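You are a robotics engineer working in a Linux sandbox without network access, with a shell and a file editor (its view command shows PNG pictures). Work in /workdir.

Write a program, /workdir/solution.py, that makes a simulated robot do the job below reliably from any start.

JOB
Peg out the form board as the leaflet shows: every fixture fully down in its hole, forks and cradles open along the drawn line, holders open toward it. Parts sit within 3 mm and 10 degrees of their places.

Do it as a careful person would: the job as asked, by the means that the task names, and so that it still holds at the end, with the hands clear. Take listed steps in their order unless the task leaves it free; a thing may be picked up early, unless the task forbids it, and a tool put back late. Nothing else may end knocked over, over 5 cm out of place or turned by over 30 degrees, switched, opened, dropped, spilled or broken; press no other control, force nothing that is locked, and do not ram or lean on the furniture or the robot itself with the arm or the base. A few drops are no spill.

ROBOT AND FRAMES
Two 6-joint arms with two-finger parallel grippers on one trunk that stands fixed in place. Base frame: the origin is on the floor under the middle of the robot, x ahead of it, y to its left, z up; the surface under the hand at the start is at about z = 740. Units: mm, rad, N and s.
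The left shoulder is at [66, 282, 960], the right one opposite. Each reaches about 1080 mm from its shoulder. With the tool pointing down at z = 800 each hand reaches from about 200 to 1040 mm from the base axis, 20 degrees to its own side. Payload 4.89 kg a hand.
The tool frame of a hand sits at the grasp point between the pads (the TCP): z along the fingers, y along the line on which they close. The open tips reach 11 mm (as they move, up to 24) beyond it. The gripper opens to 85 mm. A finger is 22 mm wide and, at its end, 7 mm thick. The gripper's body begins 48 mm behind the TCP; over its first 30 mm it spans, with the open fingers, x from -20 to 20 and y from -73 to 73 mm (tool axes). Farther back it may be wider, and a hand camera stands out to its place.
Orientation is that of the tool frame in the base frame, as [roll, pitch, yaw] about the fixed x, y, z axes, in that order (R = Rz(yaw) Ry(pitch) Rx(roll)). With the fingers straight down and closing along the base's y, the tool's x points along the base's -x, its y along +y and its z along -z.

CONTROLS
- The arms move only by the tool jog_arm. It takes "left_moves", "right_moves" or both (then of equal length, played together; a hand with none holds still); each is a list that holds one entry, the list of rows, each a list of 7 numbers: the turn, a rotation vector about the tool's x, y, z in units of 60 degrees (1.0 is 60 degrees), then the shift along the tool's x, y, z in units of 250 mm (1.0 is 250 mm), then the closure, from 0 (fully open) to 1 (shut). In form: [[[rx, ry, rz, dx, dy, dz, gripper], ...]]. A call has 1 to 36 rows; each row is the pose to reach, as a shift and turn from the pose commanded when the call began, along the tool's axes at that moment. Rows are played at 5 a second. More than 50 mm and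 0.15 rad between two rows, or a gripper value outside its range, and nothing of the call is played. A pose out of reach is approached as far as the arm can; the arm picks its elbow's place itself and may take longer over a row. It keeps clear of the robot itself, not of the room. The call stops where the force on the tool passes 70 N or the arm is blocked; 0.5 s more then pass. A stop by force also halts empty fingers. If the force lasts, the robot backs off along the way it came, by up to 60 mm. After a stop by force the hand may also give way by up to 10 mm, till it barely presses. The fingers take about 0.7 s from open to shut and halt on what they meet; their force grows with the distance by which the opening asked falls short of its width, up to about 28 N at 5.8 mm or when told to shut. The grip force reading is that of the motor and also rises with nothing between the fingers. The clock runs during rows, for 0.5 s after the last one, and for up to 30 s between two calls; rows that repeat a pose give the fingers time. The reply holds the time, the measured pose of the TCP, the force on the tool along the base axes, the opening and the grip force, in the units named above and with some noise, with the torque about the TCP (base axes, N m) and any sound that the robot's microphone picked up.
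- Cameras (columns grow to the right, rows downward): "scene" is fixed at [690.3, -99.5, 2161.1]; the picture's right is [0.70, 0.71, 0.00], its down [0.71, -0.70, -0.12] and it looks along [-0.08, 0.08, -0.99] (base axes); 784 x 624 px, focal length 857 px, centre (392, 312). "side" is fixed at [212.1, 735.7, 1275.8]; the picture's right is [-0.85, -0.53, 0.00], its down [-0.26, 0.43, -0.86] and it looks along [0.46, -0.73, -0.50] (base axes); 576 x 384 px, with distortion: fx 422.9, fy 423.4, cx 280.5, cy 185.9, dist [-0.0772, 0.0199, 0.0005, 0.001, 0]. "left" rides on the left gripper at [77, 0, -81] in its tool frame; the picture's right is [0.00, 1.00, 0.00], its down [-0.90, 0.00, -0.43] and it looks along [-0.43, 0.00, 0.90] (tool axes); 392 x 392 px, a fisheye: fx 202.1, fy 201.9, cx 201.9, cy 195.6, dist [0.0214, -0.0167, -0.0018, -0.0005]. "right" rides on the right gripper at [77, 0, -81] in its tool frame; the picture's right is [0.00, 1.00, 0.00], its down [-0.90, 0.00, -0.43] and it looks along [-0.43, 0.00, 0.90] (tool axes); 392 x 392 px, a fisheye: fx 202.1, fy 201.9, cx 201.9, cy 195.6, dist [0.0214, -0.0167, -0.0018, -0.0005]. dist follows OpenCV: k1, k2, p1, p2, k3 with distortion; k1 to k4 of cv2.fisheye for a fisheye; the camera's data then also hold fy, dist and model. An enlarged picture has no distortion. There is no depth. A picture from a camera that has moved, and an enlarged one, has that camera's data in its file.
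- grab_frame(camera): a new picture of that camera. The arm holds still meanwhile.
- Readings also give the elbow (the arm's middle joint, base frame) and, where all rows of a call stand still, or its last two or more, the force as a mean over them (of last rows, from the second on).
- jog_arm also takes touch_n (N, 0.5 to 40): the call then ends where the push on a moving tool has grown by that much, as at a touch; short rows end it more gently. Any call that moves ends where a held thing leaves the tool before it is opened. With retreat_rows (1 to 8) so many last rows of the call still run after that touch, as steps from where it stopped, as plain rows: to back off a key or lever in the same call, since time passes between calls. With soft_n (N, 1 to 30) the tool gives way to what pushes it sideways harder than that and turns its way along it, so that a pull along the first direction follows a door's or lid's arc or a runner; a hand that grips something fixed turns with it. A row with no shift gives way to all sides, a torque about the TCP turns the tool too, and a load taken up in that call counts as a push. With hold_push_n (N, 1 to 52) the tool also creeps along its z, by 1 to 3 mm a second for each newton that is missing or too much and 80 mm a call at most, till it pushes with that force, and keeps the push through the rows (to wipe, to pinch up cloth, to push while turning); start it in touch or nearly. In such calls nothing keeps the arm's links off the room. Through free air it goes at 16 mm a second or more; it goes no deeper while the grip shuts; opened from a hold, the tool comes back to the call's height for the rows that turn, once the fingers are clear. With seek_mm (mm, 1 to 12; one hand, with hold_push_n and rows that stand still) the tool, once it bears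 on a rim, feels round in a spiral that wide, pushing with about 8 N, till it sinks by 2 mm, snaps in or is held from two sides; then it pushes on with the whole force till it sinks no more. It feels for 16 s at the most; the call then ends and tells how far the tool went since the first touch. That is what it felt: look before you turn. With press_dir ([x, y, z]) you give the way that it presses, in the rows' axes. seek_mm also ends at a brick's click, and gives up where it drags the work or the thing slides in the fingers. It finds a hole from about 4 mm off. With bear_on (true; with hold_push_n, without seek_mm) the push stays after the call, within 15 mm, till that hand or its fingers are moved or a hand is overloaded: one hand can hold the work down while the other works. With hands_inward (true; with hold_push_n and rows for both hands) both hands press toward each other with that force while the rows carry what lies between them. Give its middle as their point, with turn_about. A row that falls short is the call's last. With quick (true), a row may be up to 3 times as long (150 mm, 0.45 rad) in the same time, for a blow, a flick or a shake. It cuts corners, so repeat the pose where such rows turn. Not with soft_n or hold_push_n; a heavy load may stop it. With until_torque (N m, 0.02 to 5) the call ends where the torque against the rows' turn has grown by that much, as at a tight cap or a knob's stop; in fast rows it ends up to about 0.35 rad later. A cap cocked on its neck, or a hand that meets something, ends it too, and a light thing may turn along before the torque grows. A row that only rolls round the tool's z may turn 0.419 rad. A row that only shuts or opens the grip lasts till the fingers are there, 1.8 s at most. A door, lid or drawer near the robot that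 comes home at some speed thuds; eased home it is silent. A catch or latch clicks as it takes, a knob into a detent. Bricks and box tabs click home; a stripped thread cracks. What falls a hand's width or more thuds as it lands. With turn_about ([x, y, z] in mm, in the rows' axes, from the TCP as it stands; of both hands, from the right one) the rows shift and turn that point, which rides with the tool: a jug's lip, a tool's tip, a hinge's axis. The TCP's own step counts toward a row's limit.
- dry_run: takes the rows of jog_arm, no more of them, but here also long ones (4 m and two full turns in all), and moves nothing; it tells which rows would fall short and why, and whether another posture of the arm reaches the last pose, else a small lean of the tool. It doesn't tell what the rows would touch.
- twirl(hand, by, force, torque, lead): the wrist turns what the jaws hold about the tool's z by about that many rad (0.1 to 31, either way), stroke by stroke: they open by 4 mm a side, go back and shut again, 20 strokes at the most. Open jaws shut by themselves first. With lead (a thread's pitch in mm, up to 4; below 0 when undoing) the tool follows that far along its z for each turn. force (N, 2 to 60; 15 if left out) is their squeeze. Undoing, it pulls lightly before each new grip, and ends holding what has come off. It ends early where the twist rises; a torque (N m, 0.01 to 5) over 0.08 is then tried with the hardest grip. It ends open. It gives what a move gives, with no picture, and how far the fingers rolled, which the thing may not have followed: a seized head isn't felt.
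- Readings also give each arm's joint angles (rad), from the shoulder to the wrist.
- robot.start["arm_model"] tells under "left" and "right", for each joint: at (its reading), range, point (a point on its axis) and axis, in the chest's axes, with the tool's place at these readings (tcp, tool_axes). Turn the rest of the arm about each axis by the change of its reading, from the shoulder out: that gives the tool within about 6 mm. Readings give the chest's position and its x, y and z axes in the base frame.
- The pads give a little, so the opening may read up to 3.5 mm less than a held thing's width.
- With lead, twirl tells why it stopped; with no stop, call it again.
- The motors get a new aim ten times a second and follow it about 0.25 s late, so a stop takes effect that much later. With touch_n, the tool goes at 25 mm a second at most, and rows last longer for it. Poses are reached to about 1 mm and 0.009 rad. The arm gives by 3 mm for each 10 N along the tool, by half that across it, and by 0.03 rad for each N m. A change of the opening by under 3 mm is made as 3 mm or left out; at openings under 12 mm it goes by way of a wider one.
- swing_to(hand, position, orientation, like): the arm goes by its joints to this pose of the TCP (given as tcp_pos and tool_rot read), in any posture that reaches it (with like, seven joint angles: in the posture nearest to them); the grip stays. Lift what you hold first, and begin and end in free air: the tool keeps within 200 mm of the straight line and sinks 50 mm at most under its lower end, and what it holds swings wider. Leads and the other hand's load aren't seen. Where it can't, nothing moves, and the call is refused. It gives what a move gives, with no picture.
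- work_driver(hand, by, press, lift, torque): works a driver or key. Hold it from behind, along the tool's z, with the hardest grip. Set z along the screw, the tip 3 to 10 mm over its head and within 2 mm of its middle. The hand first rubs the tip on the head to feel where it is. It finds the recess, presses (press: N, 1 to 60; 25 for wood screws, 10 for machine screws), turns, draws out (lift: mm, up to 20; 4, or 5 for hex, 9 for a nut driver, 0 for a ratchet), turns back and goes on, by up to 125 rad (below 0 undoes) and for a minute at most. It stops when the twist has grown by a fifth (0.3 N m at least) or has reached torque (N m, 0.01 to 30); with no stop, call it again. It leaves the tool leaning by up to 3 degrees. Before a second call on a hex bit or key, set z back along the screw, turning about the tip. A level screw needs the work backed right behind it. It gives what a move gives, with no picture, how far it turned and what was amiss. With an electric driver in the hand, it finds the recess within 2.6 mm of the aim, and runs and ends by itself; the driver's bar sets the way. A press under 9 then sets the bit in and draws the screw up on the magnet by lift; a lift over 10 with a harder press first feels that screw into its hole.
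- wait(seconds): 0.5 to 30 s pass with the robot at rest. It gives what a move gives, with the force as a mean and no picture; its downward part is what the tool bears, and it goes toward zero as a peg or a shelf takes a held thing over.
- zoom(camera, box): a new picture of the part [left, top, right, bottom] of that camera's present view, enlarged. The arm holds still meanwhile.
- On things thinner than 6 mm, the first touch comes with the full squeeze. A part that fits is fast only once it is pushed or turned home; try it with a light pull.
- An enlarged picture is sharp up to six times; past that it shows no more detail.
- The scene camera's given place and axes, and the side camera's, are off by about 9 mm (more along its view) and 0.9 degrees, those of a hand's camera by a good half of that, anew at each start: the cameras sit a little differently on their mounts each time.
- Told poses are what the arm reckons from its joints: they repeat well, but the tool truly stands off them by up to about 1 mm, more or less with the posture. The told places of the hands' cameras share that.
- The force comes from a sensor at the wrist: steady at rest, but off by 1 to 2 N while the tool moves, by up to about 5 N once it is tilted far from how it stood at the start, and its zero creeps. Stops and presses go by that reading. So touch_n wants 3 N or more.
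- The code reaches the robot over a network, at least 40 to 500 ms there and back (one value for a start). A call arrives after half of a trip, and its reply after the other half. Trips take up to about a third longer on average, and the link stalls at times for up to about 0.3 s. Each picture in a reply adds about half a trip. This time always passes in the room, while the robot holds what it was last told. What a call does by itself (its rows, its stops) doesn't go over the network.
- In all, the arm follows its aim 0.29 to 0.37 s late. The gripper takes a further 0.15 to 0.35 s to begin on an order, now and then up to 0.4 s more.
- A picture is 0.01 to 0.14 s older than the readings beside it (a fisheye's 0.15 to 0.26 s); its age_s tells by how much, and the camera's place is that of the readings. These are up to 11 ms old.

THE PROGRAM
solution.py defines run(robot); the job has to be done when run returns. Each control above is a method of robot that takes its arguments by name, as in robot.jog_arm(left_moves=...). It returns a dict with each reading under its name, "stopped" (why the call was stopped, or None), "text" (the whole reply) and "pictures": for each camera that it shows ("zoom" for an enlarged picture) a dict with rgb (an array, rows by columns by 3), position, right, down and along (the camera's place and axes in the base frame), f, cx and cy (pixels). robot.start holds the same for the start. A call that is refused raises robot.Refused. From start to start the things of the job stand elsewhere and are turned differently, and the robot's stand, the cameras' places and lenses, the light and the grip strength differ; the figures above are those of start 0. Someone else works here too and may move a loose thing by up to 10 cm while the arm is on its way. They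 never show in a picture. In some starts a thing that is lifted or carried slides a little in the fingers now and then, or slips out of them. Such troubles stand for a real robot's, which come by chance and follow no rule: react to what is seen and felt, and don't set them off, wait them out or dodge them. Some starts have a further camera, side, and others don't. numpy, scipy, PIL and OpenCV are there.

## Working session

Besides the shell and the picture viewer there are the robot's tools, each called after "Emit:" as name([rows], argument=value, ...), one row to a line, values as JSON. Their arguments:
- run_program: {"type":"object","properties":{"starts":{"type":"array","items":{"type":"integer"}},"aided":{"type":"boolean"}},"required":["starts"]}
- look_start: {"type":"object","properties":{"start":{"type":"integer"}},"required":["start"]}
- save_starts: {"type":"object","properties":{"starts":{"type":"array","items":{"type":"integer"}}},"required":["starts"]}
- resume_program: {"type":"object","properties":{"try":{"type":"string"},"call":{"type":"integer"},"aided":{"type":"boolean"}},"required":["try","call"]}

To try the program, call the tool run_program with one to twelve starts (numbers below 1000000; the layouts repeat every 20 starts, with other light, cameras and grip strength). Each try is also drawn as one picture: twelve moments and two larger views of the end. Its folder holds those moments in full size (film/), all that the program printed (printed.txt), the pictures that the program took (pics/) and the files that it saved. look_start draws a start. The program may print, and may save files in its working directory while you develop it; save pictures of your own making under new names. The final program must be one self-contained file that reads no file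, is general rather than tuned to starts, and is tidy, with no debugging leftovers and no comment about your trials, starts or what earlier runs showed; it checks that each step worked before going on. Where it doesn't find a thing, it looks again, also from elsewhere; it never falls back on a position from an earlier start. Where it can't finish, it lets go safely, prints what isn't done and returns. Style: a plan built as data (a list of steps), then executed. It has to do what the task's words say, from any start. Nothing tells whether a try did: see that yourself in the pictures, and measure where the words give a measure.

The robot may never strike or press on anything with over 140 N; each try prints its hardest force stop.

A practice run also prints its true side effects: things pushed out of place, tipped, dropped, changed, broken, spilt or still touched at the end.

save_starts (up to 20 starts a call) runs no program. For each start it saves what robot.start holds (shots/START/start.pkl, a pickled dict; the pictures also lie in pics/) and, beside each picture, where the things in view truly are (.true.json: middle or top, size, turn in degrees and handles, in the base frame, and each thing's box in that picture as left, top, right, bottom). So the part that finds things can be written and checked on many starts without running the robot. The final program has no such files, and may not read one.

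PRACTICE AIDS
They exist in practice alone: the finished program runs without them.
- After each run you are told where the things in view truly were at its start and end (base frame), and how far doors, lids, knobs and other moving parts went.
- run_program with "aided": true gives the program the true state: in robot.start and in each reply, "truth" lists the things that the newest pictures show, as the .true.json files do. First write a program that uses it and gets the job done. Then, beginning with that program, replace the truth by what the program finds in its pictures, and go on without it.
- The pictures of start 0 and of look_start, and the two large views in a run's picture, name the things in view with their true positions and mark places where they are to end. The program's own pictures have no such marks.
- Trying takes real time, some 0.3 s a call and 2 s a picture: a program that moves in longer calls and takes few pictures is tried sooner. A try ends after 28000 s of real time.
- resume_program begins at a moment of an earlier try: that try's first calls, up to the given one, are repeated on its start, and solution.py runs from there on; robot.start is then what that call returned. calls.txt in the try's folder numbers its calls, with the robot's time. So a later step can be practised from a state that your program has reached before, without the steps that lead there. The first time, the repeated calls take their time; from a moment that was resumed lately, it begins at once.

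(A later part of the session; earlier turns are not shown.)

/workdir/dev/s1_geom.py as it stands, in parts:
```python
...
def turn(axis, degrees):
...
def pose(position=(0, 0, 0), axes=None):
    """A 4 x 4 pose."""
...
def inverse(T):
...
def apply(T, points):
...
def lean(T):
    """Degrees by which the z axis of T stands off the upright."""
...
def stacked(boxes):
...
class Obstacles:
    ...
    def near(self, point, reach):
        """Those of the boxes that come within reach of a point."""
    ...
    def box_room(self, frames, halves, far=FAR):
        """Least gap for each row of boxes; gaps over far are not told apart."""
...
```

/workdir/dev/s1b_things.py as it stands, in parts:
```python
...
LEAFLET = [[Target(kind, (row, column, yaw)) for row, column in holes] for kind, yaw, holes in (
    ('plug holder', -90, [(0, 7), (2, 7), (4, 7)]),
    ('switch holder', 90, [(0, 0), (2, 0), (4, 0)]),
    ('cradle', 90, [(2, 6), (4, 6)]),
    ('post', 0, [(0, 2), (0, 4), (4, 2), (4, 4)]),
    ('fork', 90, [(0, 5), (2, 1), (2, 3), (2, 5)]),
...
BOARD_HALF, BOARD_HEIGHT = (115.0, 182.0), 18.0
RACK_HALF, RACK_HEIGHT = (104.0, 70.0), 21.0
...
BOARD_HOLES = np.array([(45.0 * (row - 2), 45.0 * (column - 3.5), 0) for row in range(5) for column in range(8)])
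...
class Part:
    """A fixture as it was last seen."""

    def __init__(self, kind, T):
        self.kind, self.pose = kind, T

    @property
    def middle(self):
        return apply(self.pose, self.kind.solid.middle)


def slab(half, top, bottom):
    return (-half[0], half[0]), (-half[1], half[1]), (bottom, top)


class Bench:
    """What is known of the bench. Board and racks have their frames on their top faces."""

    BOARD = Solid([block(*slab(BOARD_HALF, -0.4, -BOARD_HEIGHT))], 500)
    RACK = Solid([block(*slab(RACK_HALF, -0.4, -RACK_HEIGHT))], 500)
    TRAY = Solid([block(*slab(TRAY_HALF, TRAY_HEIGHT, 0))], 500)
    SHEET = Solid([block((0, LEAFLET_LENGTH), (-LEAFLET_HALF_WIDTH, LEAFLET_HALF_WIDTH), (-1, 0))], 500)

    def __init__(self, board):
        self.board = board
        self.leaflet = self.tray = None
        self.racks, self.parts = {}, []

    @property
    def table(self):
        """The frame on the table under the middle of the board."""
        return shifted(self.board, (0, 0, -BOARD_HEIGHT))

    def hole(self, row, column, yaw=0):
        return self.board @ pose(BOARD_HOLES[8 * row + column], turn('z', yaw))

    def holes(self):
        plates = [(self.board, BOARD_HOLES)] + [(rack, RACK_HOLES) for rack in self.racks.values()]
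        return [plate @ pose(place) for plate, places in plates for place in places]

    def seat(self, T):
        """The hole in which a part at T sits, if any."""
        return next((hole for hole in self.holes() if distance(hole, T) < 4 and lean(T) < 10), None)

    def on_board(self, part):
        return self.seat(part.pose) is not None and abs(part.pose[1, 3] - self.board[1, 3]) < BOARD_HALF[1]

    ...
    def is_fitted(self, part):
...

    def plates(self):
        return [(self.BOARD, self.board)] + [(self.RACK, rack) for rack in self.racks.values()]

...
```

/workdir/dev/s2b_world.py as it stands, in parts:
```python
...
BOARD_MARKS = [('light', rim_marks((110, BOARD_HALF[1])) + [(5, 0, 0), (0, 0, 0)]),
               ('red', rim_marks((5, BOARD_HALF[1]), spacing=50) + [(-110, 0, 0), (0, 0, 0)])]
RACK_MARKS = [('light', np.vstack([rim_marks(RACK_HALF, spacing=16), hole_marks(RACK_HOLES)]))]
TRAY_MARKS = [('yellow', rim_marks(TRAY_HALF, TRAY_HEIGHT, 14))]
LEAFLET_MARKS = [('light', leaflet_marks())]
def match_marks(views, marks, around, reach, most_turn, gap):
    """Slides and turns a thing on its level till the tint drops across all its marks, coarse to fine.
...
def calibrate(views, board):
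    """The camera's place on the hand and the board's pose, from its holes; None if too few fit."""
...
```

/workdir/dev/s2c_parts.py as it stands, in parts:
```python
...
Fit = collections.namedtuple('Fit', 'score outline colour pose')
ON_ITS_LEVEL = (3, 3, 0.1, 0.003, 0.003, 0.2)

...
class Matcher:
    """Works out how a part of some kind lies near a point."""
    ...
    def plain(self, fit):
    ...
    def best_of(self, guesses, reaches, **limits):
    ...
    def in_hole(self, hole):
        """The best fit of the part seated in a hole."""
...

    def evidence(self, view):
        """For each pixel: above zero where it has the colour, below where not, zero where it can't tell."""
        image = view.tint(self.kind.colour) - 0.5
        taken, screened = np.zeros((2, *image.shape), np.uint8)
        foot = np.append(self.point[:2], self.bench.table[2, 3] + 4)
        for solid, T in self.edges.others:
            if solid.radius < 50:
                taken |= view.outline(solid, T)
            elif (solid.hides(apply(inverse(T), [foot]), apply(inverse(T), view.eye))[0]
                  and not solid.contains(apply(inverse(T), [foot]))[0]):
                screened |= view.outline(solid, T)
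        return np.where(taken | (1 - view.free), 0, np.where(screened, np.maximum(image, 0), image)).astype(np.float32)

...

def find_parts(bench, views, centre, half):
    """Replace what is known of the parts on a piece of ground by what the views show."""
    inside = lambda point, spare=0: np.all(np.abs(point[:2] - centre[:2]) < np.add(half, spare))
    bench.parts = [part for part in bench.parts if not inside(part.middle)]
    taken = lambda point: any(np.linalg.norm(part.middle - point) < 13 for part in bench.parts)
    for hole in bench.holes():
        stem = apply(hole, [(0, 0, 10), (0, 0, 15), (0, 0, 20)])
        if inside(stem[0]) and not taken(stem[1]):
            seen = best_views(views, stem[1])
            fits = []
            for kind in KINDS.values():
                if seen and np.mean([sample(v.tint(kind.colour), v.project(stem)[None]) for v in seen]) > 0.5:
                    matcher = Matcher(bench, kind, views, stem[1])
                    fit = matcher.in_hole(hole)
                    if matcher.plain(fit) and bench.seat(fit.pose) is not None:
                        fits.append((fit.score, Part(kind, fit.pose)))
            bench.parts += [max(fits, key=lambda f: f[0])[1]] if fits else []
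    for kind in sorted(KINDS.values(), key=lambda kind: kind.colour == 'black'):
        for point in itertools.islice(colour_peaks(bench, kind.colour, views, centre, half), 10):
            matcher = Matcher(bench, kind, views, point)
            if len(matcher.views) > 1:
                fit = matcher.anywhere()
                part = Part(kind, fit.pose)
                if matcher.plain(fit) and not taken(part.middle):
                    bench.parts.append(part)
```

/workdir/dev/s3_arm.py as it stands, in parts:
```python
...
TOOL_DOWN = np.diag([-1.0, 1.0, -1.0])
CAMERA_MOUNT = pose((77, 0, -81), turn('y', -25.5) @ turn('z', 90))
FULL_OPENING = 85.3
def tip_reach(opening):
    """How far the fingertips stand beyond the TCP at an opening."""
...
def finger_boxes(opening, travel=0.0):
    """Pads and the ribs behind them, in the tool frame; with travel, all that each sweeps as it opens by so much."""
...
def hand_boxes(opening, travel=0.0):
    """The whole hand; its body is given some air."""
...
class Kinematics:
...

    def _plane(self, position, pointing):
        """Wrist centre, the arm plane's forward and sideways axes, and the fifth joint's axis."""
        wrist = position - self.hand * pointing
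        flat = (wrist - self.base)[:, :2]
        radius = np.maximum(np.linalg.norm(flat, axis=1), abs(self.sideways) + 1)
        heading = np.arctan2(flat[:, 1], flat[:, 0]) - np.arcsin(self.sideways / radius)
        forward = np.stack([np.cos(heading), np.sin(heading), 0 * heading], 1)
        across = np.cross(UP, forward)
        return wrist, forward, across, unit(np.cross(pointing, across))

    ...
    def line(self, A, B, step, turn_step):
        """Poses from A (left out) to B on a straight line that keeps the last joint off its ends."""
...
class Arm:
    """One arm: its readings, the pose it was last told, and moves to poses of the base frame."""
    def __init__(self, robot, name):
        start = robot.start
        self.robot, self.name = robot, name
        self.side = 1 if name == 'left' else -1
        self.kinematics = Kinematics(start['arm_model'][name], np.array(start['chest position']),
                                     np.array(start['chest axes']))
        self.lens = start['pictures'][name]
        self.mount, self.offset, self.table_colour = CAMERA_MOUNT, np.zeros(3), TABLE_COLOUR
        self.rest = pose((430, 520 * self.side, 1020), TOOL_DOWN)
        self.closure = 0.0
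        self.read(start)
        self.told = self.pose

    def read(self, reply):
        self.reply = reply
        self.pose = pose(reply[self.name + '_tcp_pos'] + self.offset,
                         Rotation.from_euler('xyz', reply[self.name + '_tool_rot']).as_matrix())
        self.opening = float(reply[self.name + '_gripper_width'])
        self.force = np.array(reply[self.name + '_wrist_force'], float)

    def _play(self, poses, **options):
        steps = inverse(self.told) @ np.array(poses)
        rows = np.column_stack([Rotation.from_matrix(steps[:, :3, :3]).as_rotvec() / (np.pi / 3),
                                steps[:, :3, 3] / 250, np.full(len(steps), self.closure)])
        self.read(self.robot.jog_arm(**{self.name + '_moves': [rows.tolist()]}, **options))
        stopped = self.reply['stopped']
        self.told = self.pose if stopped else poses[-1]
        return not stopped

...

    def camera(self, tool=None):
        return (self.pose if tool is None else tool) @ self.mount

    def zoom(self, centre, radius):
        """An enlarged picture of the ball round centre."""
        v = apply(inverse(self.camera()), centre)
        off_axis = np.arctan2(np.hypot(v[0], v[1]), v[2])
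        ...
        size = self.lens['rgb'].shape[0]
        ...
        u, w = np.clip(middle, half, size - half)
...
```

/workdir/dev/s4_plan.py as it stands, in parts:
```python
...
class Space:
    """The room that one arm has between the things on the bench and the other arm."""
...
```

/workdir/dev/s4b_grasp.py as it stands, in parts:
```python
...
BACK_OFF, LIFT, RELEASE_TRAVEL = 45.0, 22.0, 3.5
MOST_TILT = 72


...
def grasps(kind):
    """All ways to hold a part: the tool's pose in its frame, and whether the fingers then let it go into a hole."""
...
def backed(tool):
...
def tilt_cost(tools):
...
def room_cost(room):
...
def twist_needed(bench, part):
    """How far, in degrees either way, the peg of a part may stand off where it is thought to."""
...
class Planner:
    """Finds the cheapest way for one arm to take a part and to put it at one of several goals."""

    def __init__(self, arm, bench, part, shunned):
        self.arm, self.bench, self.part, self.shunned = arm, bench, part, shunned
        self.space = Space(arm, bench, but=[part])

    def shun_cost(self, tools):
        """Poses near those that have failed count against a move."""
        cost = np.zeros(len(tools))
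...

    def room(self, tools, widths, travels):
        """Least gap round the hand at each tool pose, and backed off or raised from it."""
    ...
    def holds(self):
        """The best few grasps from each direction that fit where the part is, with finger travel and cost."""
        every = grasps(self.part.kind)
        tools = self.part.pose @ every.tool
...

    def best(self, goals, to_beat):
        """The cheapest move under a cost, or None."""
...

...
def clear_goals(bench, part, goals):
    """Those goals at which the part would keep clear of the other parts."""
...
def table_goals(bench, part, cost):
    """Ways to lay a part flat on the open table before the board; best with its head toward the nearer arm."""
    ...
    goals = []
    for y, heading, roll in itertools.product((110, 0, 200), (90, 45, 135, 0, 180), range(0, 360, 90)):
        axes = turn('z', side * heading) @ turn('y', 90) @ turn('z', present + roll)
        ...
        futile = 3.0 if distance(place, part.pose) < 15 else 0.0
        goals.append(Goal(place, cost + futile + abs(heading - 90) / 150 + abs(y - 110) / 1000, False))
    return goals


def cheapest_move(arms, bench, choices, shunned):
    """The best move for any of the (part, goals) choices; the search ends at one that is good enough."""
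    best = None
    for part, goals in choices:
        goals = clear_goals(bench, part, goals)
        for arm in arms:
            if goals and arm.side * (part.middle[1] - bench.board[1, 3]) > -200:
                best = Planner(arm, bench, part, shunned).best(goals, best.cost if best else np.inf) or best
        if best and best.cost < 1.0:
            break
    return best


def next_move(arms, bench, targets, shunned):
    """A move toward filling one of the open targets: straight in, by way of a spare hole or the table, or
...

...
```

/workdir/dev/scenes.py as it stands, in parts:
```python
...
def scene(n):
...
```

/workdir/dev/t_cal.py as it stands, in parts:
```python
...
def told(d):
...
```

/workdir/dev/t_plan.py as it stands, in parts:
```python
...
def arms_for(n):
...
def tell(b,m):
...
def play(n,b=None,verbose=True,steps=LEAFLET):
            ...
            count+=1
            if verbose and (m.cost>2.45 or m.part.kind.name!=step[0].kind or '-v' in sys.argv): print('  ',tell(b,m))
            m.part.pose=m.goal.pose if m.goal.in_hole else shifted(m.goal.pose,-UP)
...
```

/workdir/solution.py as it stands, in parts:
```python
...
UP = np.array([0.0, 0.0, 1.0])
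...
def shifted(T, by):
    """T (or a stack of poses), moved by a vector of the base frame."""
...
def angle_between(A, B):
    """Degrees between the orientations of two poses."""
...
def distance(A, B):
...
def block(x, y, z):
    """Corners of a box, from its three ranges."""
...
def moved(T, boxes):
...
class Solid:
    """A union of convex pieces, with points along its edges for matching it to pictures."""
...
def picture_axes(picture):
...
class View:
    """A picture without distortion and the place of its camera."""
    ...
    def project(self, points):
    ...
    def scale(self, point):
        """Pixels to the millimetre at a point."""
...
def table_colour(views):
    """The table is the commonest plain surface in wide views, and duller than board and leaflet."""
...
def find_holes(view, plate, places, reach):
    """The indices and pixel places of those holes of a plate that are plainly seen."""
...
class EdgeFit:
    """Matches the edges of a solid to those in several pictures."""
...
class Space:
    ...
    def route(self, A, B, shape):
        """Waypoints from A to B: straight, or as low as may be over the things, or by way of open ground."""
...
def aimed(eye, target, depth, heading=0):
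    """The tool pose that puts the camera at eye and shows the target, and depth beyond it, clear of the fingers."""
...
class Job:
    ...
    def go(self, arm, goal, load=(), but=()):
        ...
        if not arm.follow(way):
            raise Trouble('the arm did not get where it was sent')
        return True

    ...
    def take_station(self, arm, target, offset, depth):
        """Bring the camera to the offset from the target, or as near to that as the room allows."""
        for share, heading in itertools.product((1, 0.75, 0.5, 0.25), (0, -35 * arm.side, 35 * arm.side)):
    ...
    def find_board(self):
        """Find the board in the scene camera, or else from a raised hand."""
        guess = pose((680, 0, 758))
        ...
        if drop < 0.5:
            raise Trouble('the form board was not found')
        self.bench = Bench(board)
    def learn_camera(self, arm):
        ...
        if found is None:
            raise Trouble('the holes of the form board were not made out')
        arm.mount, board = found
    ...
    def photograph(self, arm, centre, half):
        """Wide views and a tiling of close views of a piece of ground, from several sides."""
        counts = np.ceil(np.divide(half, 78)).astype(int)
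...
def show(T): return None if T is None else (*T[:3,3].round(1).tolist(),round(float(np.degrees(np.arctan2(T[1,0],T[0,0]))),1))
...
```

```bash
cd /workdir/dev; cat > t_dbg.py <<'EOF'
from t_plan import *
b=scene(3);arms=arms_for(3)
p=[p for p in b.parts if p.kind.name=='post' and lean(p.pose)>60][0]
b.parts=[q for q in b.parts if q is p or q.kind.name=='fork']
print('rack',apply(inverse(b.board),b.racks[-1][:3,3]).round(1),'tray',apply(inverse(b.board),b.tray[:3,3]).round(1),apply(inverse(b.board)@p.pose,[(0,0,-12),(0,0,41)]).round(1))
g=grasps(p.kind);tools=p.pose@g.tool;near=Space(arms[1],b,[p]).obstacles.near(p.middle,80)
for w in np.unique(g.width):
  for tr in (2.5,1.5):
    k=np.flatnonzero((g.width==w)&(lean(tools)>110))
    if len(k):
        f,h=stacked(finger_boxes(w,tr));r=near.box_room(tools[k,None]@f,h,9);j=r.argmax();print(w,tr,len(k),r[j].round(1),'tilt',round(180-lean(tools[k[j]])),g.cost[k[j]].round(2))
b=scene(17);arms=arms_for(17)
p=[p for p in b.parts if p.kind.name=='switch holder' and abs(p.middle[1]-b.board[1,3]-411)<3][0]
for y in (0,1,2):
    G=table_goals(b,p,2.8)[20*y:20*y+20];print(y,len(clear_goals(b,p,G)))
    m=Planner(arms[0],b,p,[]).best(G,99);print(m and tell(b,m))
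EOF
OMP_NUM_THREADS=1 python3 t_dbg.py
```

```text
rack [   0.7 -294.3    3. ] tray [ -91.2 -454.3  -18. ] [[ -64.3 -375.8   -7.2]
 [-115.4 -389.9   -7.9]]
8 2.5 36 -9.3 tilt 65 1.26
8 1.5 36 -9.3 tilt 65 1.26
14 2.5 1537 -2.4 tilt 30 1.42
14 1.5 1537 -1.8 tilt 15 1.35
15 2.5 9 -5.3 tilt 31 1.33
15 1.5 9 -4.3 tilt 31 1.33
19 2.5 2747 -2.3 tilt 30 1.41
19 1.5 2747 -1.8 tilt 30 1.41
20 2.5 6509 -4.6 tilt 65 1.23
20 1.5 6509 -3.8 tilt 65 1.23
41 2.5 14 -3.3 tilt 41 1.39
41 1.5 14 -3.1 tilt 41 1.39
53 2.5 1172 -1.3 tilt 11 1.11
53 1.5 1172 -1.0 tilt 11 1.11
0 20
l sw:L89(70,411,-7) h93 xz1.0 -> table(-205,101) c3.96 w28/38 tilt 14/15 tipz -9
1 20
l sw:L89(70,411,-7) h93 xz1.0 -> table(-205,-9) c3.90 w28/38 tilt 1/0 tipz -7
2 20
l sw:L89(70,411,-7) h93 xz1.0 -> table(-205,191) c3.89 w28/38 tilt 1/0 tipz -7
```

```bash
cd /workdir/dev; python3 - <<'EOF'
s=open('s4b_grasp.py').read()
s=s.replace('''    """Finds the cheapest way for one arm to take a part and to put it at one of several goals."""

    def __init__(self, arm, bench, part, shunned):
        self.arm, self.bench, self.part, self.shunned = arm, bench, part, shunned
''','''    """Finds the cheapest way for one arm to take a part and to put it at one of several goals.

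    With a skew the hand comes down turned by so many degrees, and the part swings into line as the fingers shut.
    """

    def __init__(self, arm, bench, part, shunned, skew):
        self.arm, self.bench, self.part, self.shunned, self.skew = arm, bench, part, shunned, skew
''')
old=s[s.index('        every = grasps(self.part.kind)'):s.index('    def best(self')]
new='''        held, widths, costs, seats, families = grasps(self.part.kind)
        if self.skew:
            held, widths, costs = held @ pose(axes=turn('z', self.skew)), widths + 3, costs + SKEW_COST
        tools = self.part.pose @ held
        costs = costs + tilt_cost(tools) * (3 if lean(self.part.pose) < 15 else 1)
        near = self.space.obstacles.near(self.part.middle, 80)
        travels, travel_costs = np.array([5.0, 2.5]), np.array([0, 0.4])
        rough = np.full((len(tools), 2), np.inf)
        for width, n in itertools.product(np.unique(widths), (0, 1)):
            k = np.flatnonzero(np.isfinite(costs) & (widths == width))
            if len(k):
                frames, halves = stacked(finger_boxes(width, travels[n]))
                rough[k, n] = costs[k] + travel_costs[n] + room_cost(near.box_room(tools[k, None] @ frames, halves, 9))
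        order = np.argsort(rough.min(1))[:np.isfinite(rough.min(1)).sum()]
        k = np.array([k for family in np.unique(families[order]) for k in order[families[order] == family][:12:4]] * 2, int)
        n, held = rough[k].argmin(1), held[k]
        # Each grasp comes twice: with the hand's camera on either side.
        held[len(k) // 2:] = held[len(k) // 2:] @ pose(axes=turn('z', 180))
        tools = self.part.pose @ held
        costs = costs[k] + travel_costs[n] + room_cost(self.room(tools, widths[k], travels[n])) + self.shun_cost(tools)
        return [column[np.isfinite(costs)] for column in (held, widths[k], travels[n], seats[k] & (not self.skew), costs)]

'''
s=s.replace(old,new)
s=s.replace("MOST_TILT = 72\n","MOST_TILT, SKEW_COST = 72, 0.7\n")
s=s.replace("itertools.product((110, 0, 200), (90, 45, 135, 0, 180), range(0, 360, 90))","itertools.product((90, 0, 180), (90, 45, 135, 0, 180), range(0, 360, 90))")
s=s.replace("abs(heading - 90) / 150 + abs(y - 110) / 1000","abs(heading - 90) / 100 + max(0, y - 90) / 150")
old=s[s.index('def cheapest_move'):s.index('def next_move')]
new='''def cheapest_move(arms, bench, choices, shunned):
    """The best move for any of the (part, goals) choices; the search ends at one that is good enough."""
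    best = None
    for skew, (part, goals), arm in itertools.product((0, -12, 12), choices, arms):
        to_beat = best.cost if best else np.inf
        goals = [goal for goal in goals if not skew or not goal.in_hole and goal.cost + SKEW_COST + 0.3 < to_beat]
        if goals and to_beat > 0.6 and arm.side * (part.middle[1] - bench.board[1, 3]) > -200:
            goals = clear_goals(bench, part, goals)
            best = goals and Planner(arm, bench, part, shunned, skew).best(goals, to_beat) or best
    return best


'''
s=s.replace(old,new)
open('s4b_grasp.py','w').write(s)
EOF
export OMP_NUM_THREADS=1 OPENBLAS_NUM_THREADS=1; sed -i 's/m.cost>2.45/m.cost>3.75/' t_plan.py; python3 t_plan.py {0..9} > /tmp/p0.txt 2>&1 & python3 t_plan.py {10..19} > /tmp/p1.txt 2>&1; wait; cat /tmp/p0.txt /tmp/p1.txt
```

```text
   r po:L90(-157,-347,-8) h-172 xz-0.2 -> table(-205,15) c3.81 w14/24 tilt 4/4 tipz 22
   r po:L91(-97,-394,-8) h-176 xz0.4 -> table(-205,-76) c4.30 w53/63 tilt 9/9 tipz 14
0 moves 23 left 0 62s
   l pl:L89(113,204,-6) h-10 xz1.0 -> table(-205,81) c3.83 w20/30 tilt 0/0 tipz 29
   l sw:L89(-66,203,-6) h-12 xz1.0 -> table(-205,81) c5.42 w42/52 tilt 1/0 tipz 9
   r po:L57(103,-195,0) h88 xz-0.4 -> spare(-90,112) c1.68 w19/29 tilt 27/30 tipz 30
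1 moves 26 left 0 29s
2 moves 20 left 0 19s
   r po:L90(-89,-382,-7) h-164 xz-0.8 -> table(-205,-76) c5.33 w56/66 tilt 4/4 tipz 14
3 moves 20 left 0 28s
4 moves 22 left 0 21s
   l sw:L89(13,200,-4) h-20 xz0.0 -> spare(90,-112) c3.75 w22/32 tilt 30/60 tipz 20
5 moves 24 left 0 23s
   l pl:L89(-22,421,-6) h89 xz-1.0 -> table(-205,81) c3.78 w30/40 tilt 0/0 tipz 15
6 moves 22 left 0 21s
7 moves 20 left 0 32s
   l sw:L89(163,212,-3) h5 xz-0.0 -> table(-205,81) c3.84 w30/40 tilt 0/0 tipz 15
   l cr:L88(3,201,-7) h-24 xz-0.0 -> table(-205,82) c4.67 w30/40 tilt 1/0 tipz 13
8 moves 21 left 0 17s
   l po:L58(-110,-197,0) h102 xz-0.3 -> spare(-90,113) c1.53 w14/24 tilt 19/45 tipz 14
9 moves 24 left 0 21s
   l pl:L89(171,301,-7) h12 xz-1.0 -> table(-205,81) c4.07 w30/40 tilt 15/15 tipz 15
   l cr:L89(-15,202,-7) h-23 xz-0.0 -> table(-205,83) c4.63 w30/40 tilt 1/0 tipz 13
   r po:L90(1,-428,-8) h-85 xz0.4 -> table(-205,-76) c3.90 w14/24 tilt 5/5 tipz 24
10 moves 23 left 0 61s
11 moves 22 left 0 18s
12 moves 21 left 0 20s
13 moves 23 left 0 23s
   l cr:L90(-30,204,-7) h-28 xz-0.0 -> table(-205,82) c5.02 w30/40 tilt 0/0 tipz 13
   r po:L90(154,-209,-8) h18 xz-1.0 -> table(-205,-76) c3.86 w14/24 tilt 8/8 tipz 18
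14 moves 25 left 0 23s
15 moves 24 left 0 33s
16 moves 22 left 0 21s
   l sw:L89(70,411,-7) h93 xz1.0 -> table(-205,-9) c3.79 w28/38 tilt 1/0 tipz -7
17 moves 22 left 0 22s
18 moves 21 left 0 18s
   l cr:L90(100,202,-3) h-15 xz0.3 -> table(-205,-7) c3.90 w27/37 tilt 17/0 tipz 13
19 moves 25 left 0 17s
```

```bash
cd /workdir/dev; python3 - <<'EOF'
s=open('s3_arm.py').read()
old=s[s.index('    def _play(self'):s.index('    def camera(self')]
new='''    @property
    def holding(self):
        return self.closure == 1 and self.opening > 3

    def play(self, poses, **options):
        """One call of rows. True if nothing stopped it."""
        steps = inverse(self.told) @ np.array(poses)
        rows = np.column_stack([Rotation.from_matrix(steps[:, :3, :3]).as_rotvec() / (np.pi / 3),
                                steps[:, :3, 3] / 250, np.full(len(steps), self.closure)])
        self.read(self.robot.jog_arm(**{self.name + '_moves': [rows.tolist()]}, **options))
        stopped = self.reply['stopped']
        self.told = self.pose if stopped or 'hold_push_n' in options else poses[-1]
        return not stopped

    def follow(self, waypoints, step=32.0, **options):
        """Go through the waypoints on straight lines. True if the arm got to the last."""
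        poses, here = [], self.told
        for there in waypoints:
            poses += list(self.kinematics.line(here, there, step, 0.09)) + [there] * 2
            here = there
        if not all(self.play(poses[k:k + 26], **options) for k in range(0, len(poses), 26)):
            return False
        for _ in range(3):
            if distance(self.pose, here) < 1.2 or options:
                break
            self.wait()
        # Taking the reading as the new reference cancels the arm's sag on the next short move.
        if not options:
            self.told = self.pose
        return distance(self.pose, here) < 5 and angle_between(self.pose, here) < 2.5

    def press(self, poses, force, **options):
        """Play rows while pushing straight down."""
        return self.play(poses, hold_push_n=force, press_dir=(-self.told[2, :3]).tolist(), **options)

    def wait(self):
        self.read(self.robot.wait(seconds=0.5))

    def set_opening(self, opening):
        self.closure = float(np.clip(1 - opening / FULL_OPENING, 0, 1))
        self.play([self.told] * 3)

'''
s=s.replace(old,new)
s=s.replace('''    def camera(self, tool=None):
        return (self.pose if tool is None else tool) @ self.mount

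''','').replace("inverse(self.camera())","inverse(self.pose @ self.mount)")
s=s.replace("        self.force = np.array(reply[self.name + '_wrist_force'], float)\n","")
open('s3_arm.py','w').write(s)

s=open('s2b_world.py').read()
s+='''

def board_error(view, board):
    """By how much the board stands off its known place, going by the holes in a close view."""
    index, at = find_holes(view, board, BOARD_HOLES, 3)
    holes = apply(board, BOARD_HOLES[index])
    scales = np.reshape([view.scale(hole) for hole in holes], (-1, 1))
    misses = lambda shift: np.append((view.project(holes + shift) - at) / scales / 0.25, shift / (1.5, 1.5, 1.0))
    return least_squares(misses, np.zeros(3), loss='soft_l1').x
'''
open('s2b_world.py','w').write(s)

s=open('s2c_parts.py').read()
s=s.replace("ON_ITS_LEVEL = (3, 3, 0.1, 0.003, 0.003, 0.2)","ON_ITS_LEVEL = (2, 2, 0.15, 0.003, 0.003, 0.1)\nBETWEEN_THE_PADS = (2, 0.4, 2, 0.012, 0.1, 0.012)")
s=s.replace('''    def evidence(self''','''    def in_hand(self, expected, tool, opening):
        """The best fit of the part between the fingers, where it may have slid or swung."""
        fingers = [apply(frame, block(*[(-h, h) for h in half])) for frame, half in finger_boxes(opening + 1)]
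        self.edges = EdgeFit(self.kind.solid, self.views, [(Solid(fingers, 500), tool)], self.kind.colour, held=True)
        pads = tool @ pose((0, 0, tip_reach(opening) - 8))
        slips = [pads @ pose((x, 0, z), turn('y', swing)) @ inverse(pads) @ expected
                 for x, z, swing in itertools.product((0, -6, 6), (0, 7), (0, -18, 18))]
        limits = dict(spreads=BETWEEN_THE_PADS, axes=tool[:3, :3])
        unmoved = self.best_of(slips[:1], (3, 1.5, 0.8), **limits)[0]
        if unmoved.outline > 0.8:
            return unmoved
        leaders = self.best_of(slips[1:], (4, 2), **limits)[:3]
        slid = self.best_of([fit.pose for fit in leaders], (2, 1.2, 0.8), **limits)[0]
        return slid if slid.score > unmoved.score + 10 else unmoved

    def evidence(self''')
s=s.replace('''def find_parts(bench, views, centre, half):
    """Replace what is known of the parts on a piece of ground by what the views show."""
    inside = lambda point, spare=0: np.all(np.abs(point[:2] - centre[:2]) < np.add(half, spare))
    bench.parts = [part for part in bench.parts if not inside(part.middle)]''','''def find_parts(bench, views, centre, half, keep=()):
    """Replace what is known of the parts on a piece of ground by what the views show."""
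    inside = lambda point: np.all(np.abs(point[:2] - centre[:2]) < half)
    bench.parts = [part for part in bench.parts if part in keep or not inside(part.middle)]''')
open('s2c_parts.py','w').write(s)

s=open('s1b_things.py').read()
s=s.replace('''    def plates(self):''','''    def lacks_parts(self):
        needed = collections.Counter(target.kind for step in LEAFLET for target in step)
        return bool(needed - collections.Counter(part.kind.name for part in self.parts))

    def plates(self):''')
open('s1b_things.py','w').write(s)
EOF
cat > s5_job.py <<'EOF'
# ------------------------------------------------------------------ the job

# Views of the board for calibration: heading, pitch, roll, distance and the point looked at.
CALIBRATION_VIEWS = [(0, 10, 0, 330, (-20, 40)), (0, 15, -25, 280, (-40, 30)), (0, -20, 0, 230, (0, 0)),
                     (0, 15, 25, 200, (-40, 60)), (70, 5, 0, 190, (-45, 40)), (0, 5, 0, 180, (-40, 110)),
                     (-70, 5, 0, 250, (-45, 60))]
# Camera places for a survey, from the middle of the ground; y counts toward the arm's own side.
SURVEY_EYES = [(-200, -160, 300), (-200, 160, 300), (130, 130, 330), (-10, -30, 370)]
# Pieces of ground that are surveyed as one: middle (from the middle of the board) and half sizes.
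Zone = collections.namedtuple('Zone', 'middle half')
BOARD_ZONE = Zone((0, 0), (150, 195))
RACK_ZONES = {side: Zone((15, 315 * side), (215, 150)) for side in (1, -1)}
ZONES = [BOARD_ZONE, *RACK_ZONES.values()] + [
    Zone((x, y * side), half) for side in (1, -1) for x, y, half in (
        (-235, 130, (110, 150)), (-255, 400, (90, 150)), (-20, 520, (215, 78)), (260, 330, (70, 140)))]
TOUCH = 6.0


class Trouble(Exception):
    """Something did not go as planned, so the bench has to be looked at again near a point."""

    def __init__(self, what, where=None):
        super().__init__(what)
        self.where = where


class Job:
    def __init__(self, robot):
        self.robot = robot
        self.arms = [Arm(robot, 'left'), Arm(robot, 'right')]
        self.bench = None
        self.shunned = []

    def arm_on(self, side):
        return self.arms[0 if side > 0 else 1]

    # -- moving

    def travel(self, arm, goal, load=()):
        """Take the hand to a pose through free air, with the other one out of the way. False if there is no way."""
        for other in self.arms:
            if other is not arm and distance(other.pose, other.rest) > 30:
                self.park(other)
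        way = Space(arm, self.bench).route(arm.told, goal, stacked(hand_boxes(arm.opening) + list(load)))
        if way is not None and not arm.follow(way):
            raise Trouble('the arm did not get where it was sent', arm.pose[:3, 3])
        return way is not None

    def park(self, arm):
        way = self.bench and Space(arm, self.bench).route(arm.told, arm.rest, stacked(hand_boxes(arm.opening)))
        arm.follow(way or [shifted(arm.told, max(0, arm.rest[2, 3] - arm.told[2, 3]) * UP), arm.rest])

    def park_both(self):
        for arm in self.arms:
            if distance(arm.pose, arm.rest) > 30:
                self.park(arm)

    def take_station(self, arm, target, offset, depth):
        """Bring the camera to the offset from the target, or as near to that as the room allows."""
        for share, heading in itertools.product((1, 0.75, 0.5, 0.25), (0, -35 * arm.side, 35 * arm.side)):
            if self.travel(arm, aimed(target + np.multiply(offset, (share, share, 1)), target, depth, heading)):
                return True
        return False

    # -- getting to know the bench

    def find_board(self):
        """Find the board in the scene camera, or else from a raised hand."""
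        guess = pose((680, 0, 758))
        picture = self.robot.grab_frame(camera='scene')['pictures']['scene']
        scene = View(picture, pose(picture['position'], picture_axes(picture)))
        board, drop = match_marks([scene], BOARD_MARKS, guess, 220, 25, 14)
        for arm in self.arms:
            if drop < 0.5:
                arm.follow([aimed(np.array([400, 60 * arm.side, 1180]), guess[:3, 3], 250)])
                board, drop = match_marks([arm.zoom(guess[:3, 3], 400)], BOARD_MARKS, guess, 220, 25, 14)
                self.park(arm)
        if drop < 0.5:
            raise Trouble('the form board was not found')
        self.bench = Bench(board)

    def learn_camera(self, side):
        """Calibrate a hand's camera on the board's holes, and find the leaflet's stand."""
        bench, arm = self.bench, self.arm_on(side)
        centre = bench.board[:3, 3]
        self.take_station(arm, centre + (30, 0, 0), (-260, 70 * side, 380), 300)
        wide = [arm.zoom(centre + (30, y, 0), 330) for y in (-130, 130)]
        arm.table_colour = table_colour(wide)
        board, _ = match_marks(wide, BOARD_MARKS, bench.board, 50, 5, 8)
        views = []
        for heading, pitch, roll, far, (x, y) in CALIBRATION_VIEWS:
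            axes = turn('z', heading) @ TOOL_DOWN @ turn('y', pitch) @ turn('x', roll)
            target = apply(board, (x, y * side, 0))
            eye = target - far * axes @ turn('y', -34) @ UP
            if self.travel(arm, pose(eye - axes @ CAMERA_MOUNT[:3, 3], axes)):
                views.append(arm.zoom(target, 0.4 * far))
        found = calibrate(views, board)
        if found is None:
            raise Trouble('the holes of the form board were not made out')
        arm.mount, board = found
        if side < 0:
            bench.board = board
        # Both arms are made to tell the same place for the board.
        arm.offset = bench.board[:3, 3] - board[:3, 3]
        arm.pose, arm.told = shifted(arm.pose, arm.offset), shifted(arm.told, arm.offset)
        for view in wide:
            view.camera = shifted(view.tool, arm.offset) @ arm.mount
        if bench.leaflet is None:
            leaflet, drop = match_marks(wide, LEAFLET_MARKS, bench.table @ pose((160, 0, 0)), 120, 12, 8)
            bench.leaflet = leaflet if drop > 0.35 else None

    def photograph(self, arm, centre, half):
        """Wide views and a tiling of close views of a piece of ground, from several sides."""
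        counts = np.ceil(np.divide(half, 78)).astype(int)
        tiles = [centre + (x, y, 0) for x, y in itertools.product(*[
            (2 * (np.arange(n) + 0.5) / n - 1) * h for n, h in zip(counts, half)])]
        wide, close = [], []
        for x, y, z in SURVEY_EYES:
            if self.take_station(arm, centre, (x, y * arm.side, z), half[0]):
                wide.append(arm.zoom(centre, 300))
                close += [arm.zoom(tile, 100) for tile in tiles]
        return wide, close

    def find_rack(self, side, views):
        """Find the rack on one side and, on the right, the tray next to it."""
        bench = self.bench
        guess = bench.board @ pose((0, 295 * side, RACK_HEIGHT - BOARD_HEIGHT))
        rack, drop = match_marks(views, RACK_MARKS, guess, 120, 20, 8)
        if drop > 0.35:
            bench.racks[side] = rack
        if side < 0:
            tray, drop = match_marks(views, TRAY_MARKS, bench.table @ pose((-50, -470, 0)), 130, 30, 10)
            bench.tray = tray if drop > 0.3 else bench.tray

    def survey(self, zone, fitted_too=False):
        """Look a zone over from several sides and note how every fixture in it lies."""
        bench, side = self.bench, 1 if zone.middle[1] > 0 else -1
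        arm, centre = self.arm_on(side), apply(bench.board, (*zone.middle, 0))
        wide, close = self.photograph(arm, centre, zone.half)
        if zone == RACK_ZONES[side] and wide:
            arm.table_colour = table_colour(wide)
            for view in wide + close:
                view.table_colour = arm.table_colour
            self.find_rack(side, wide)
        if len(wide) > 1:
            find_parts(bench, close, centre, zone.half, [] if fitted_too else list(filter(bench.is_fitted, bench.parts)))

    def search(self, where=None):
        """Survey the zone round a point, and then one zone after another for as long as a fixture is missing."""
        zones = ZONES
        if where is not None:
            spot = apply(inverse(self.bench.board), where)[:2]
            nearest, *zones = sorted(ZONES, key=lambda zone: np.max(np.abs(spot - zone.middle) - zone.half))
            self.survey(nearest)
        for zone in zones:
            if self.bench.lacks_parts():
                self.survey(zone)

    # -- moving one fixture

    def matcher(self, arm, part, radius=45):
        return Matcher(self.bench, part.kind, [arm.zoom(part.middle, radius)], part.middle, but=part)

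    def take(self, move):
        """Check the part from close by, grip it and lift it."""
        arm, part = move.arm, move.part
        if arm.opening > move.opening + 3:
            arm.set_opening(move.opening)
        if not self.travel(arm, backed(part.pose @ move.grasp)):
            raise Trouble('there was no way to the part')
        if arm.opening < move.opening - 1.5:
            arm.set_opening(move.opening)
        matcher = self.matcher(arm, part)
        fit = matcher.best_of([part.pose], (3, 1.5, 0.8), spreads=ON_ITS_LEVEL)[0]
        if not matcher.plain(fit):
            raise Trouble('the part was not where it had been', part.middle)
        part.pose = fit.pose
        tool = part.pose @ move.grasp
        arm.follow([backed(tool), tool], step=5, touch_n=TOUCH)
        if distance(arm.pose, tool) < 3.5:
            arm.set_opening(0)
        if not (arm.holding and abs(arm.opening - move.width) < 6):
            self.let_go(arm, move.opening)
            raise Trouble('the part was not gripped', part.middle)
        self.bench.parts.remove(part)
        arm.follow([shifted(arm.told, LIFT * UP)], step=8)

    def carry(self, arm, part, grasp, goal):
        """Bring the held part to just above a pose."""
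        load = moved(inverse(grasp), part.kind.boxes)
        if not (arm.holding and self.travel(arm, shifted(goal @ grasp, LIFT * UP), load) and arm.holding):
            raise Trouble('the part was not brought to its place', arm.pose[:3, 3])

    def lower(self, arm, tool):
        """Go straight down onto a pose of the tool, stopping at a touch."""
        arm.follow([shifted(tool, LIFT * UP), shifted(tool, -1.5 * UP)], step=2.5, touch_n=TOUCH)

    def let_go(self, arm, opening):
        arm.set_opening(opening)
        arm.follow([backed(arm.told)], step=10)

    def twist(self, arm, axis, most):
        """Turn the peg to and fro on the hole's rim, lightly pressed, till it drops in."""
        start, yaw = arm.told, 0.0
        at = lambda yaw: pose(axis, turn('z', yaw)) @ pose(-axis) @ shifted(start, (arm.told[2, 3] - start[2, 3]) * UP)
        for end in (most, -most, 0):
            arm.press([at(a) for a in np.linspace(yaw, end, int(abs(end - yaw) / 3.5) + 2)], 4, until_torque=0.08)
            turned = arm.told[:3, :3] @ start[:3, :3].T
            yaw = np.degrees(np.arctan2(turned[1, 0], turned[0, 0]))
            if start[2, 3] - arm.pose[2, 3] > 2.5:
                arm.press([at(yaw - 3 * np.sign(end))] * 6, 8)
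                break

    def insert(self, move, twist):
        """Put the peg into its hole by sight, and by feel where that is not enough."""
        arm, part, grasp = move.arm, move.part, move.grasp
        for _ in range(3):
            self.carry(arm, part, grasp, move.goal.pose)
            part.pose = arm.pose @ inverse(grasp)
            view = arm.zoom(part.pose[:3, 3], 65)
            matcher = Matcher(self.bench, part.kind, [view], part.middle)
            fit = matcher.in_hand(part.pose, view.tool, arm.opening)
            if matcher.plain(fit):
                grasp = inverse(fit.pose) @ view.tool
            hole = shifted(move.goal.pose, board_error(view, self.bench.board))
            self.lower(arm, hole @ grasp)
            height = lambda: (arm.pose @ inverse(grasp))[2, 3] - hole[2, 3]
            turn_in = lambda: self.twist(arm, hole[:3, 3], max(twist, 12))
            feel = lambda: arm.press([arm.told] * 3, 10, seek_mm=4)
            for remedy in [turn_in] * part.kind.is_round + [feel, turn_in]:
                if arm.holding and height() > 6:
                    remedy()
            if arm.holding and height() <= 6:
                return
            arm.follow([shifted(arm.told, 10 * UP)])
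        raise Trouble('the peg did not go into its hole', move.goal.pose[:3, 3])

    def check_placed(self, move):
        """See that the part is where it was put."""
        part = move.part
        part.pose = move.goal.pose
        matcher = self.matcher(move.arm, part)
        if move.goal.in_hole:
            fit = matcher.in_hole(part.pose)
        else:
            fit = matcher.best_of([shifted(part.pose, -UP)], (4, 2, 1), spreads=ON_ITS_LEVEL)[0]
        if not matcher.plain(fit):
            raise Trouble('the part is not as it was put', part.middle)
        part.pose = fit.pose
        self.bench.parts.append(part)

    def carry_out(self, move):
        arm, part, grasp = move.arm, move.part, move.grasp
        twist = twist_needed(self.bench, part)
        self.take(move)
        origin = part.pose
        try:
            if move.goal.in_hole:
                self.insert(move, twist)
            else:
                self.carry(arm, part, grasp, move.goal.pose)
                self.lower(arm, move.goal.pose @ grasp)
        except Trouble as trouble:
            arm.wait()
            if not arm.holding:
                raise Trouble('the part slipped out of the fingers', trouble.where)
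            self.shunned.append(move.goal.pose @ grasp)
            self.carry(arm, part, grasp, origin)
            self.lower(arm, origin @ grasp)
            self.let_go(arm, move.opening)
            raise Trouble(f'{trouble}; it was put back', origin[:3, 3])
        self.let_go(arm, move.width + 2 * RELEASE_TRAVEL)
        self.check_placed(move)

    def put_down_load(self):
        """Lower whatever a hand still holds till it touches, and let go of it."""
        for arm in self.arms:
            if arm.holding:
                arm.follow([shifted(arm.told, (self.bench.table[2, 3] + 15 - arm.told[2, 3]) * UP)], step=5, touch_n=TOUCH)
                self.let_go(arm, arm.opening + 8)

    # -- the steps of the leaflet

    def fit(self, targets):
        """Fill the targets of one step of the leaflet, looking again after whatever goes wrong."""
        where, looked_again = None, False
        for _ in range(8 + 4 * len(targets)):
            unfilled = self.bench.unfilled(targets)
            if not unfilled:
                return
            move = None
            try:
                if where is not None:
                    self.search(where)
                    where = None
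                    continue
                move = next_move(self.arms, self.bench, unfilled, self.shunned)
                if move is not None:
                    tried = move.part.pose @ move.grasp
                    self.carry_out(move)
                elif looked_again:
                    return
                else:
                    spots = [part.middle for part in self.bench.parts
                             if part.kind.name == targets[0].kind and not self.bench.is_fitted(part)]
                    where, looked_again = (spots + [self.bench.board[:3, 3]])[0], True
            except Trouble as trouble:
                print(f'{targets[0].kind}: {trouble}')
                self.put_down_load()
                self.shunned += [] if move is None else [tried]
                where = trouble.where

    def report(self):
        targets = [target for step in LEAFLET for target in step]
        undone = self.bench.unfilled(targets) if self.bench else targets
        for kind, (row, column, _) in undone:
            print(f'Not done: the {kind} in row {row + 1}, column {column + 1} from the right.')
        if not undone:
            print('The form board is pegged out.')


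Step = collections.namedtuple('Step', 'name action arguments')


def make_plan():
    plan = [Step('park the hands', Job.park_both, ()), Step('find the board', Job.find_board, ())]
    for side in (-1, 1):
        plan += [Step('calibrate a camera', Job.learn_camera, (side,)),
                 Step('survey a rack', Job.survey, (RACK_ZONES[side],))]
    fitting = [Step(f'fit the {targets[0].kind}s', Job.fit, (targets,)) for targets in LEAFLET]
    return (plan + [Step('search for missing fixtures', Job.search, ())] + fitting
            + [Step('inspect the board', Job.survey, (BOARD_ZONE, True))] + fitting)


def run(robot):
    job = Job(robot)
    for step in make_plan():
        for _ in range(3):
            try:
                step.action(job, *step.arguments)
                break
            except (Trouble, robot.Refused) as trouble:
                print(f'Trying to {step.name}: {trouble}')
                job.put_down_load()
        else:
            break
    job.park_both()
    job.report()
EOF
cat > x_log.py <<'EOF'


# ---- development logging
import pickle,time,traceback
LOG=open('log.txt','w');T0=time.time();NPIC=[0];KEEP=[];JOB=[]
def log(*a): print(*a,file=LOG,flush=True)
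_print=print
def hdg(v): return np.degrees(np.arctan2(v[1],v[0]))
def describe(b,p):
    T=p.pose;rel=apply(inverse(b.board),p.middle)
    st='seat' if b.seat(T) is not None else 'up' if lean(T)<8 else 'L%d'%lean(T)
    return '%s:%s(%d,%d,%d)%s'%(p.kind.name[:2],st,*rel.round(),' y%d'%hdg(T[:3,0]) if lean(T)<8 else ' h%d xz%.1f'%(hdg(T[:3,2]),T[2,0]))
def v3(v): return '(%s)'%','.join('%.1f'%x for x in v)
def delta(A,B,axes=np.eye(3)):
    return v3(axes.T@(B[:3,3]-A[:3,3]))+'r'+v3(np.degrees(axes.T@Rotation.from_matrix(B[:3,:3]@A[:3,:3].T).as_rotvec()))
def pack(v): return dict(png=cv2.imencode('.png',v.rgb)[1],f=v.f,cx=v.centre[0]+.5,cy=v.centre[1]+.5,camera=v.camera,tool=v.tool,opening=getattr(v,'opening',85.3),table_colour=v.table_colour)
def snap(b): return dict(board=b.board,racks=dict(b.racks),tray=b.tray,leaflet=b.leaflet,parts=[(p.kind.name,p.pose) for p in b.parts])
def wrap(owner,name):
    def deco(f):
        old=getattr(owner,name) if owner else globals()[name]
        new=lambda *a,**k:f(old,*a,**k)
        setattr(owner,name,new) if owner else globals().__setitem__(name,new)
    return deco
@wrap(Arm,'zoom')
def _(old,s,*a):
    v=old(s,*a);v.opening=s.opening;NPIC[0]+=1;return v
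@wrap(Arm,'play')
def _(old,s,poses,**o):
    ok=old(s,poses,**o)
    if (not ok and 'touch_n' not in o) or 'hold_push_n' in o:
        log('    play',[k for k in o if k not in('press_dir',)],'t%.0f'%s.reply['time'],'z%.1f'%(s.pose[2,3]-poses[0][2,3]),'w%.1f'%s.opening,str(s.reply['stopped'])[:90])
    return ok
@wrap(Job,'carry_out')
def _(old,s,m):
    b=s.bench;st,en=m.part.pose@m.grasp,m.goal.pose@m.grasp;rel=apply(inverse(b.board),m.goal.pose[:3,3])
    log('MOVE t%.0f %s %s -> %s(%d,%d) c%.2f w%d/%d tilt %d/%d tipz %.0f cam %d'%(m.arm.reply['time'],m.arm.name[0],describe(b,m.part),'T' if b.is_fitted(Part(m.part.kind,m.goal.pose)) else 'spare' if m.goal.in_hole else 'table',*rel[:2].round(),m.cost,m.width,m.opening,round(180-lean(st)),round(180-lean(en)),apply(m.grasp,(0,0,tip_reach(m.width)))[2],round(100*en[2,0])))
    JOB[:]=[s,m]
    try: old(s,m)
    except Trouble as t: log('  TROUBLE',t,None if t.where is None else apply(inverse(b.board),t.where).round());raise
def fitlog(tag,m,before,f,axes=np.eye(3)):
    KEEP.append(dict(tag=tag,kind=m.kind.name,views=[pack(v) for v in m.views],before=before,after=f.pose,bench=snap(m.bench)))
    log('  %s#%d'%(tag,len(KEEP)-1),'s%.0f o%.2f c%.2f'%f[:3],delta(before,f.pose,axes),'' if m.plain(f) else 'NOT PLAIN')
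INSIDE=[0]
@wrap(Matcher,'best_of')
def _(old,s,guesses,*a,**k):
    r=old(s,guesses,*a,**k)
    if not INSIDE[0]: fitlog('look',s,min(guesses,key=lambda T:angle_between(T,r[0].pose)),r[0])
    return r
@wrap(Matcher,'in_hand')
def _(old,s,e,tool,w):
    INSIDE[0]+=1;f=old(s,e,tool,w);INSIDE[0]-=1;fitlog('hand w%.1f '%w,s,e,f,tool[:3,:3]);return f
@wrap(None,'find_parts')
def _(old,b,views,centre,half,keep=()):
    before=snap(b);known=[p.middle for p in b.parts]
    INSIDE[0]+=1;old(b,views,centre,half,keep);INSIDE[0]-=1
    KEEP.append(dict(tag='survey',views=[pack(v) for v in views] if len(known)>11 else [],centre=centre,half=half,bench=before,after=snap(b)))
    log('SURVEY#%d'%(len(KEEP)-1),apply(inverse(b.board),centre)[:2].round(),len(views),'parts',len(known),'->',len(b.parts),'fitted',sum(map(b.is_fitted,b.parts)),[describe(b,p) for p in b.parts if len(known)>11 and min(np.linalg.norm(p.middle-k) for k in known)>3])
@wrap(None,'board_error')
def _(old,v,b):
    d=old(v,b);log('  board',v3(d),len(find_holes(v,b,BOARD_HOLES,3)[0]));return d
@wrap(Job,'lower')
def _(old,s,arm,tool):
    old(s,arm,tool);log('  lower',v3(arm.pose[:3,3]-tool[:3,3]),'stop' if arm.reply['stopped'] else '')
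@wrap(Arm,'set_opening')
def _(old,s,w):
    if w==0 and JOB: log('  grip at',delta(JOB[1].part.pose@JOB[1].grasp,s.pose,s.pose[:3,:3]),'w%.1f'%s.opening,'stop' if s.reply['stopped'] else '')
    old(s,w)
_run=run
def run(robot):
    try: _run(robot)
    except Exception: log(traceback.format_exc());raise
    finally:
        log('END real %.0f cpu %.0f pics %d'%(time.time()-T0,time.process_time(),NPIC[0]));pickle.dump(KEEP,open('keep.pkl','wb'))
EOF
cat > build.sh <<'EOF'
#!/bin/bash
cd /workdir/dev
python3 - "$@" <<'PY'
import sys
parts=[open(f+'.py').read().strip('\n') for f in 's0_head s1_geom s1b_things s2_view s2b_world s2c_parts s3_arm s4_plan s4b_grasp s5_job'.split()]
s='\n\n\n'.join(parts)+'\n'
for extra in sys.argv[1:]: s+=open(extra).read()
open('../solution.py','w').write(s)
PY
python3 -m py_compile ../solution.py && wc -l ../solution.py
EOF
chmod +x build.sh; ./build.sh x_log.py; python3 -m pyflakes ../solution.py 2>&1 | head
```

```text
1798 ../solution.py
python3.13: No module named pyflakes
```

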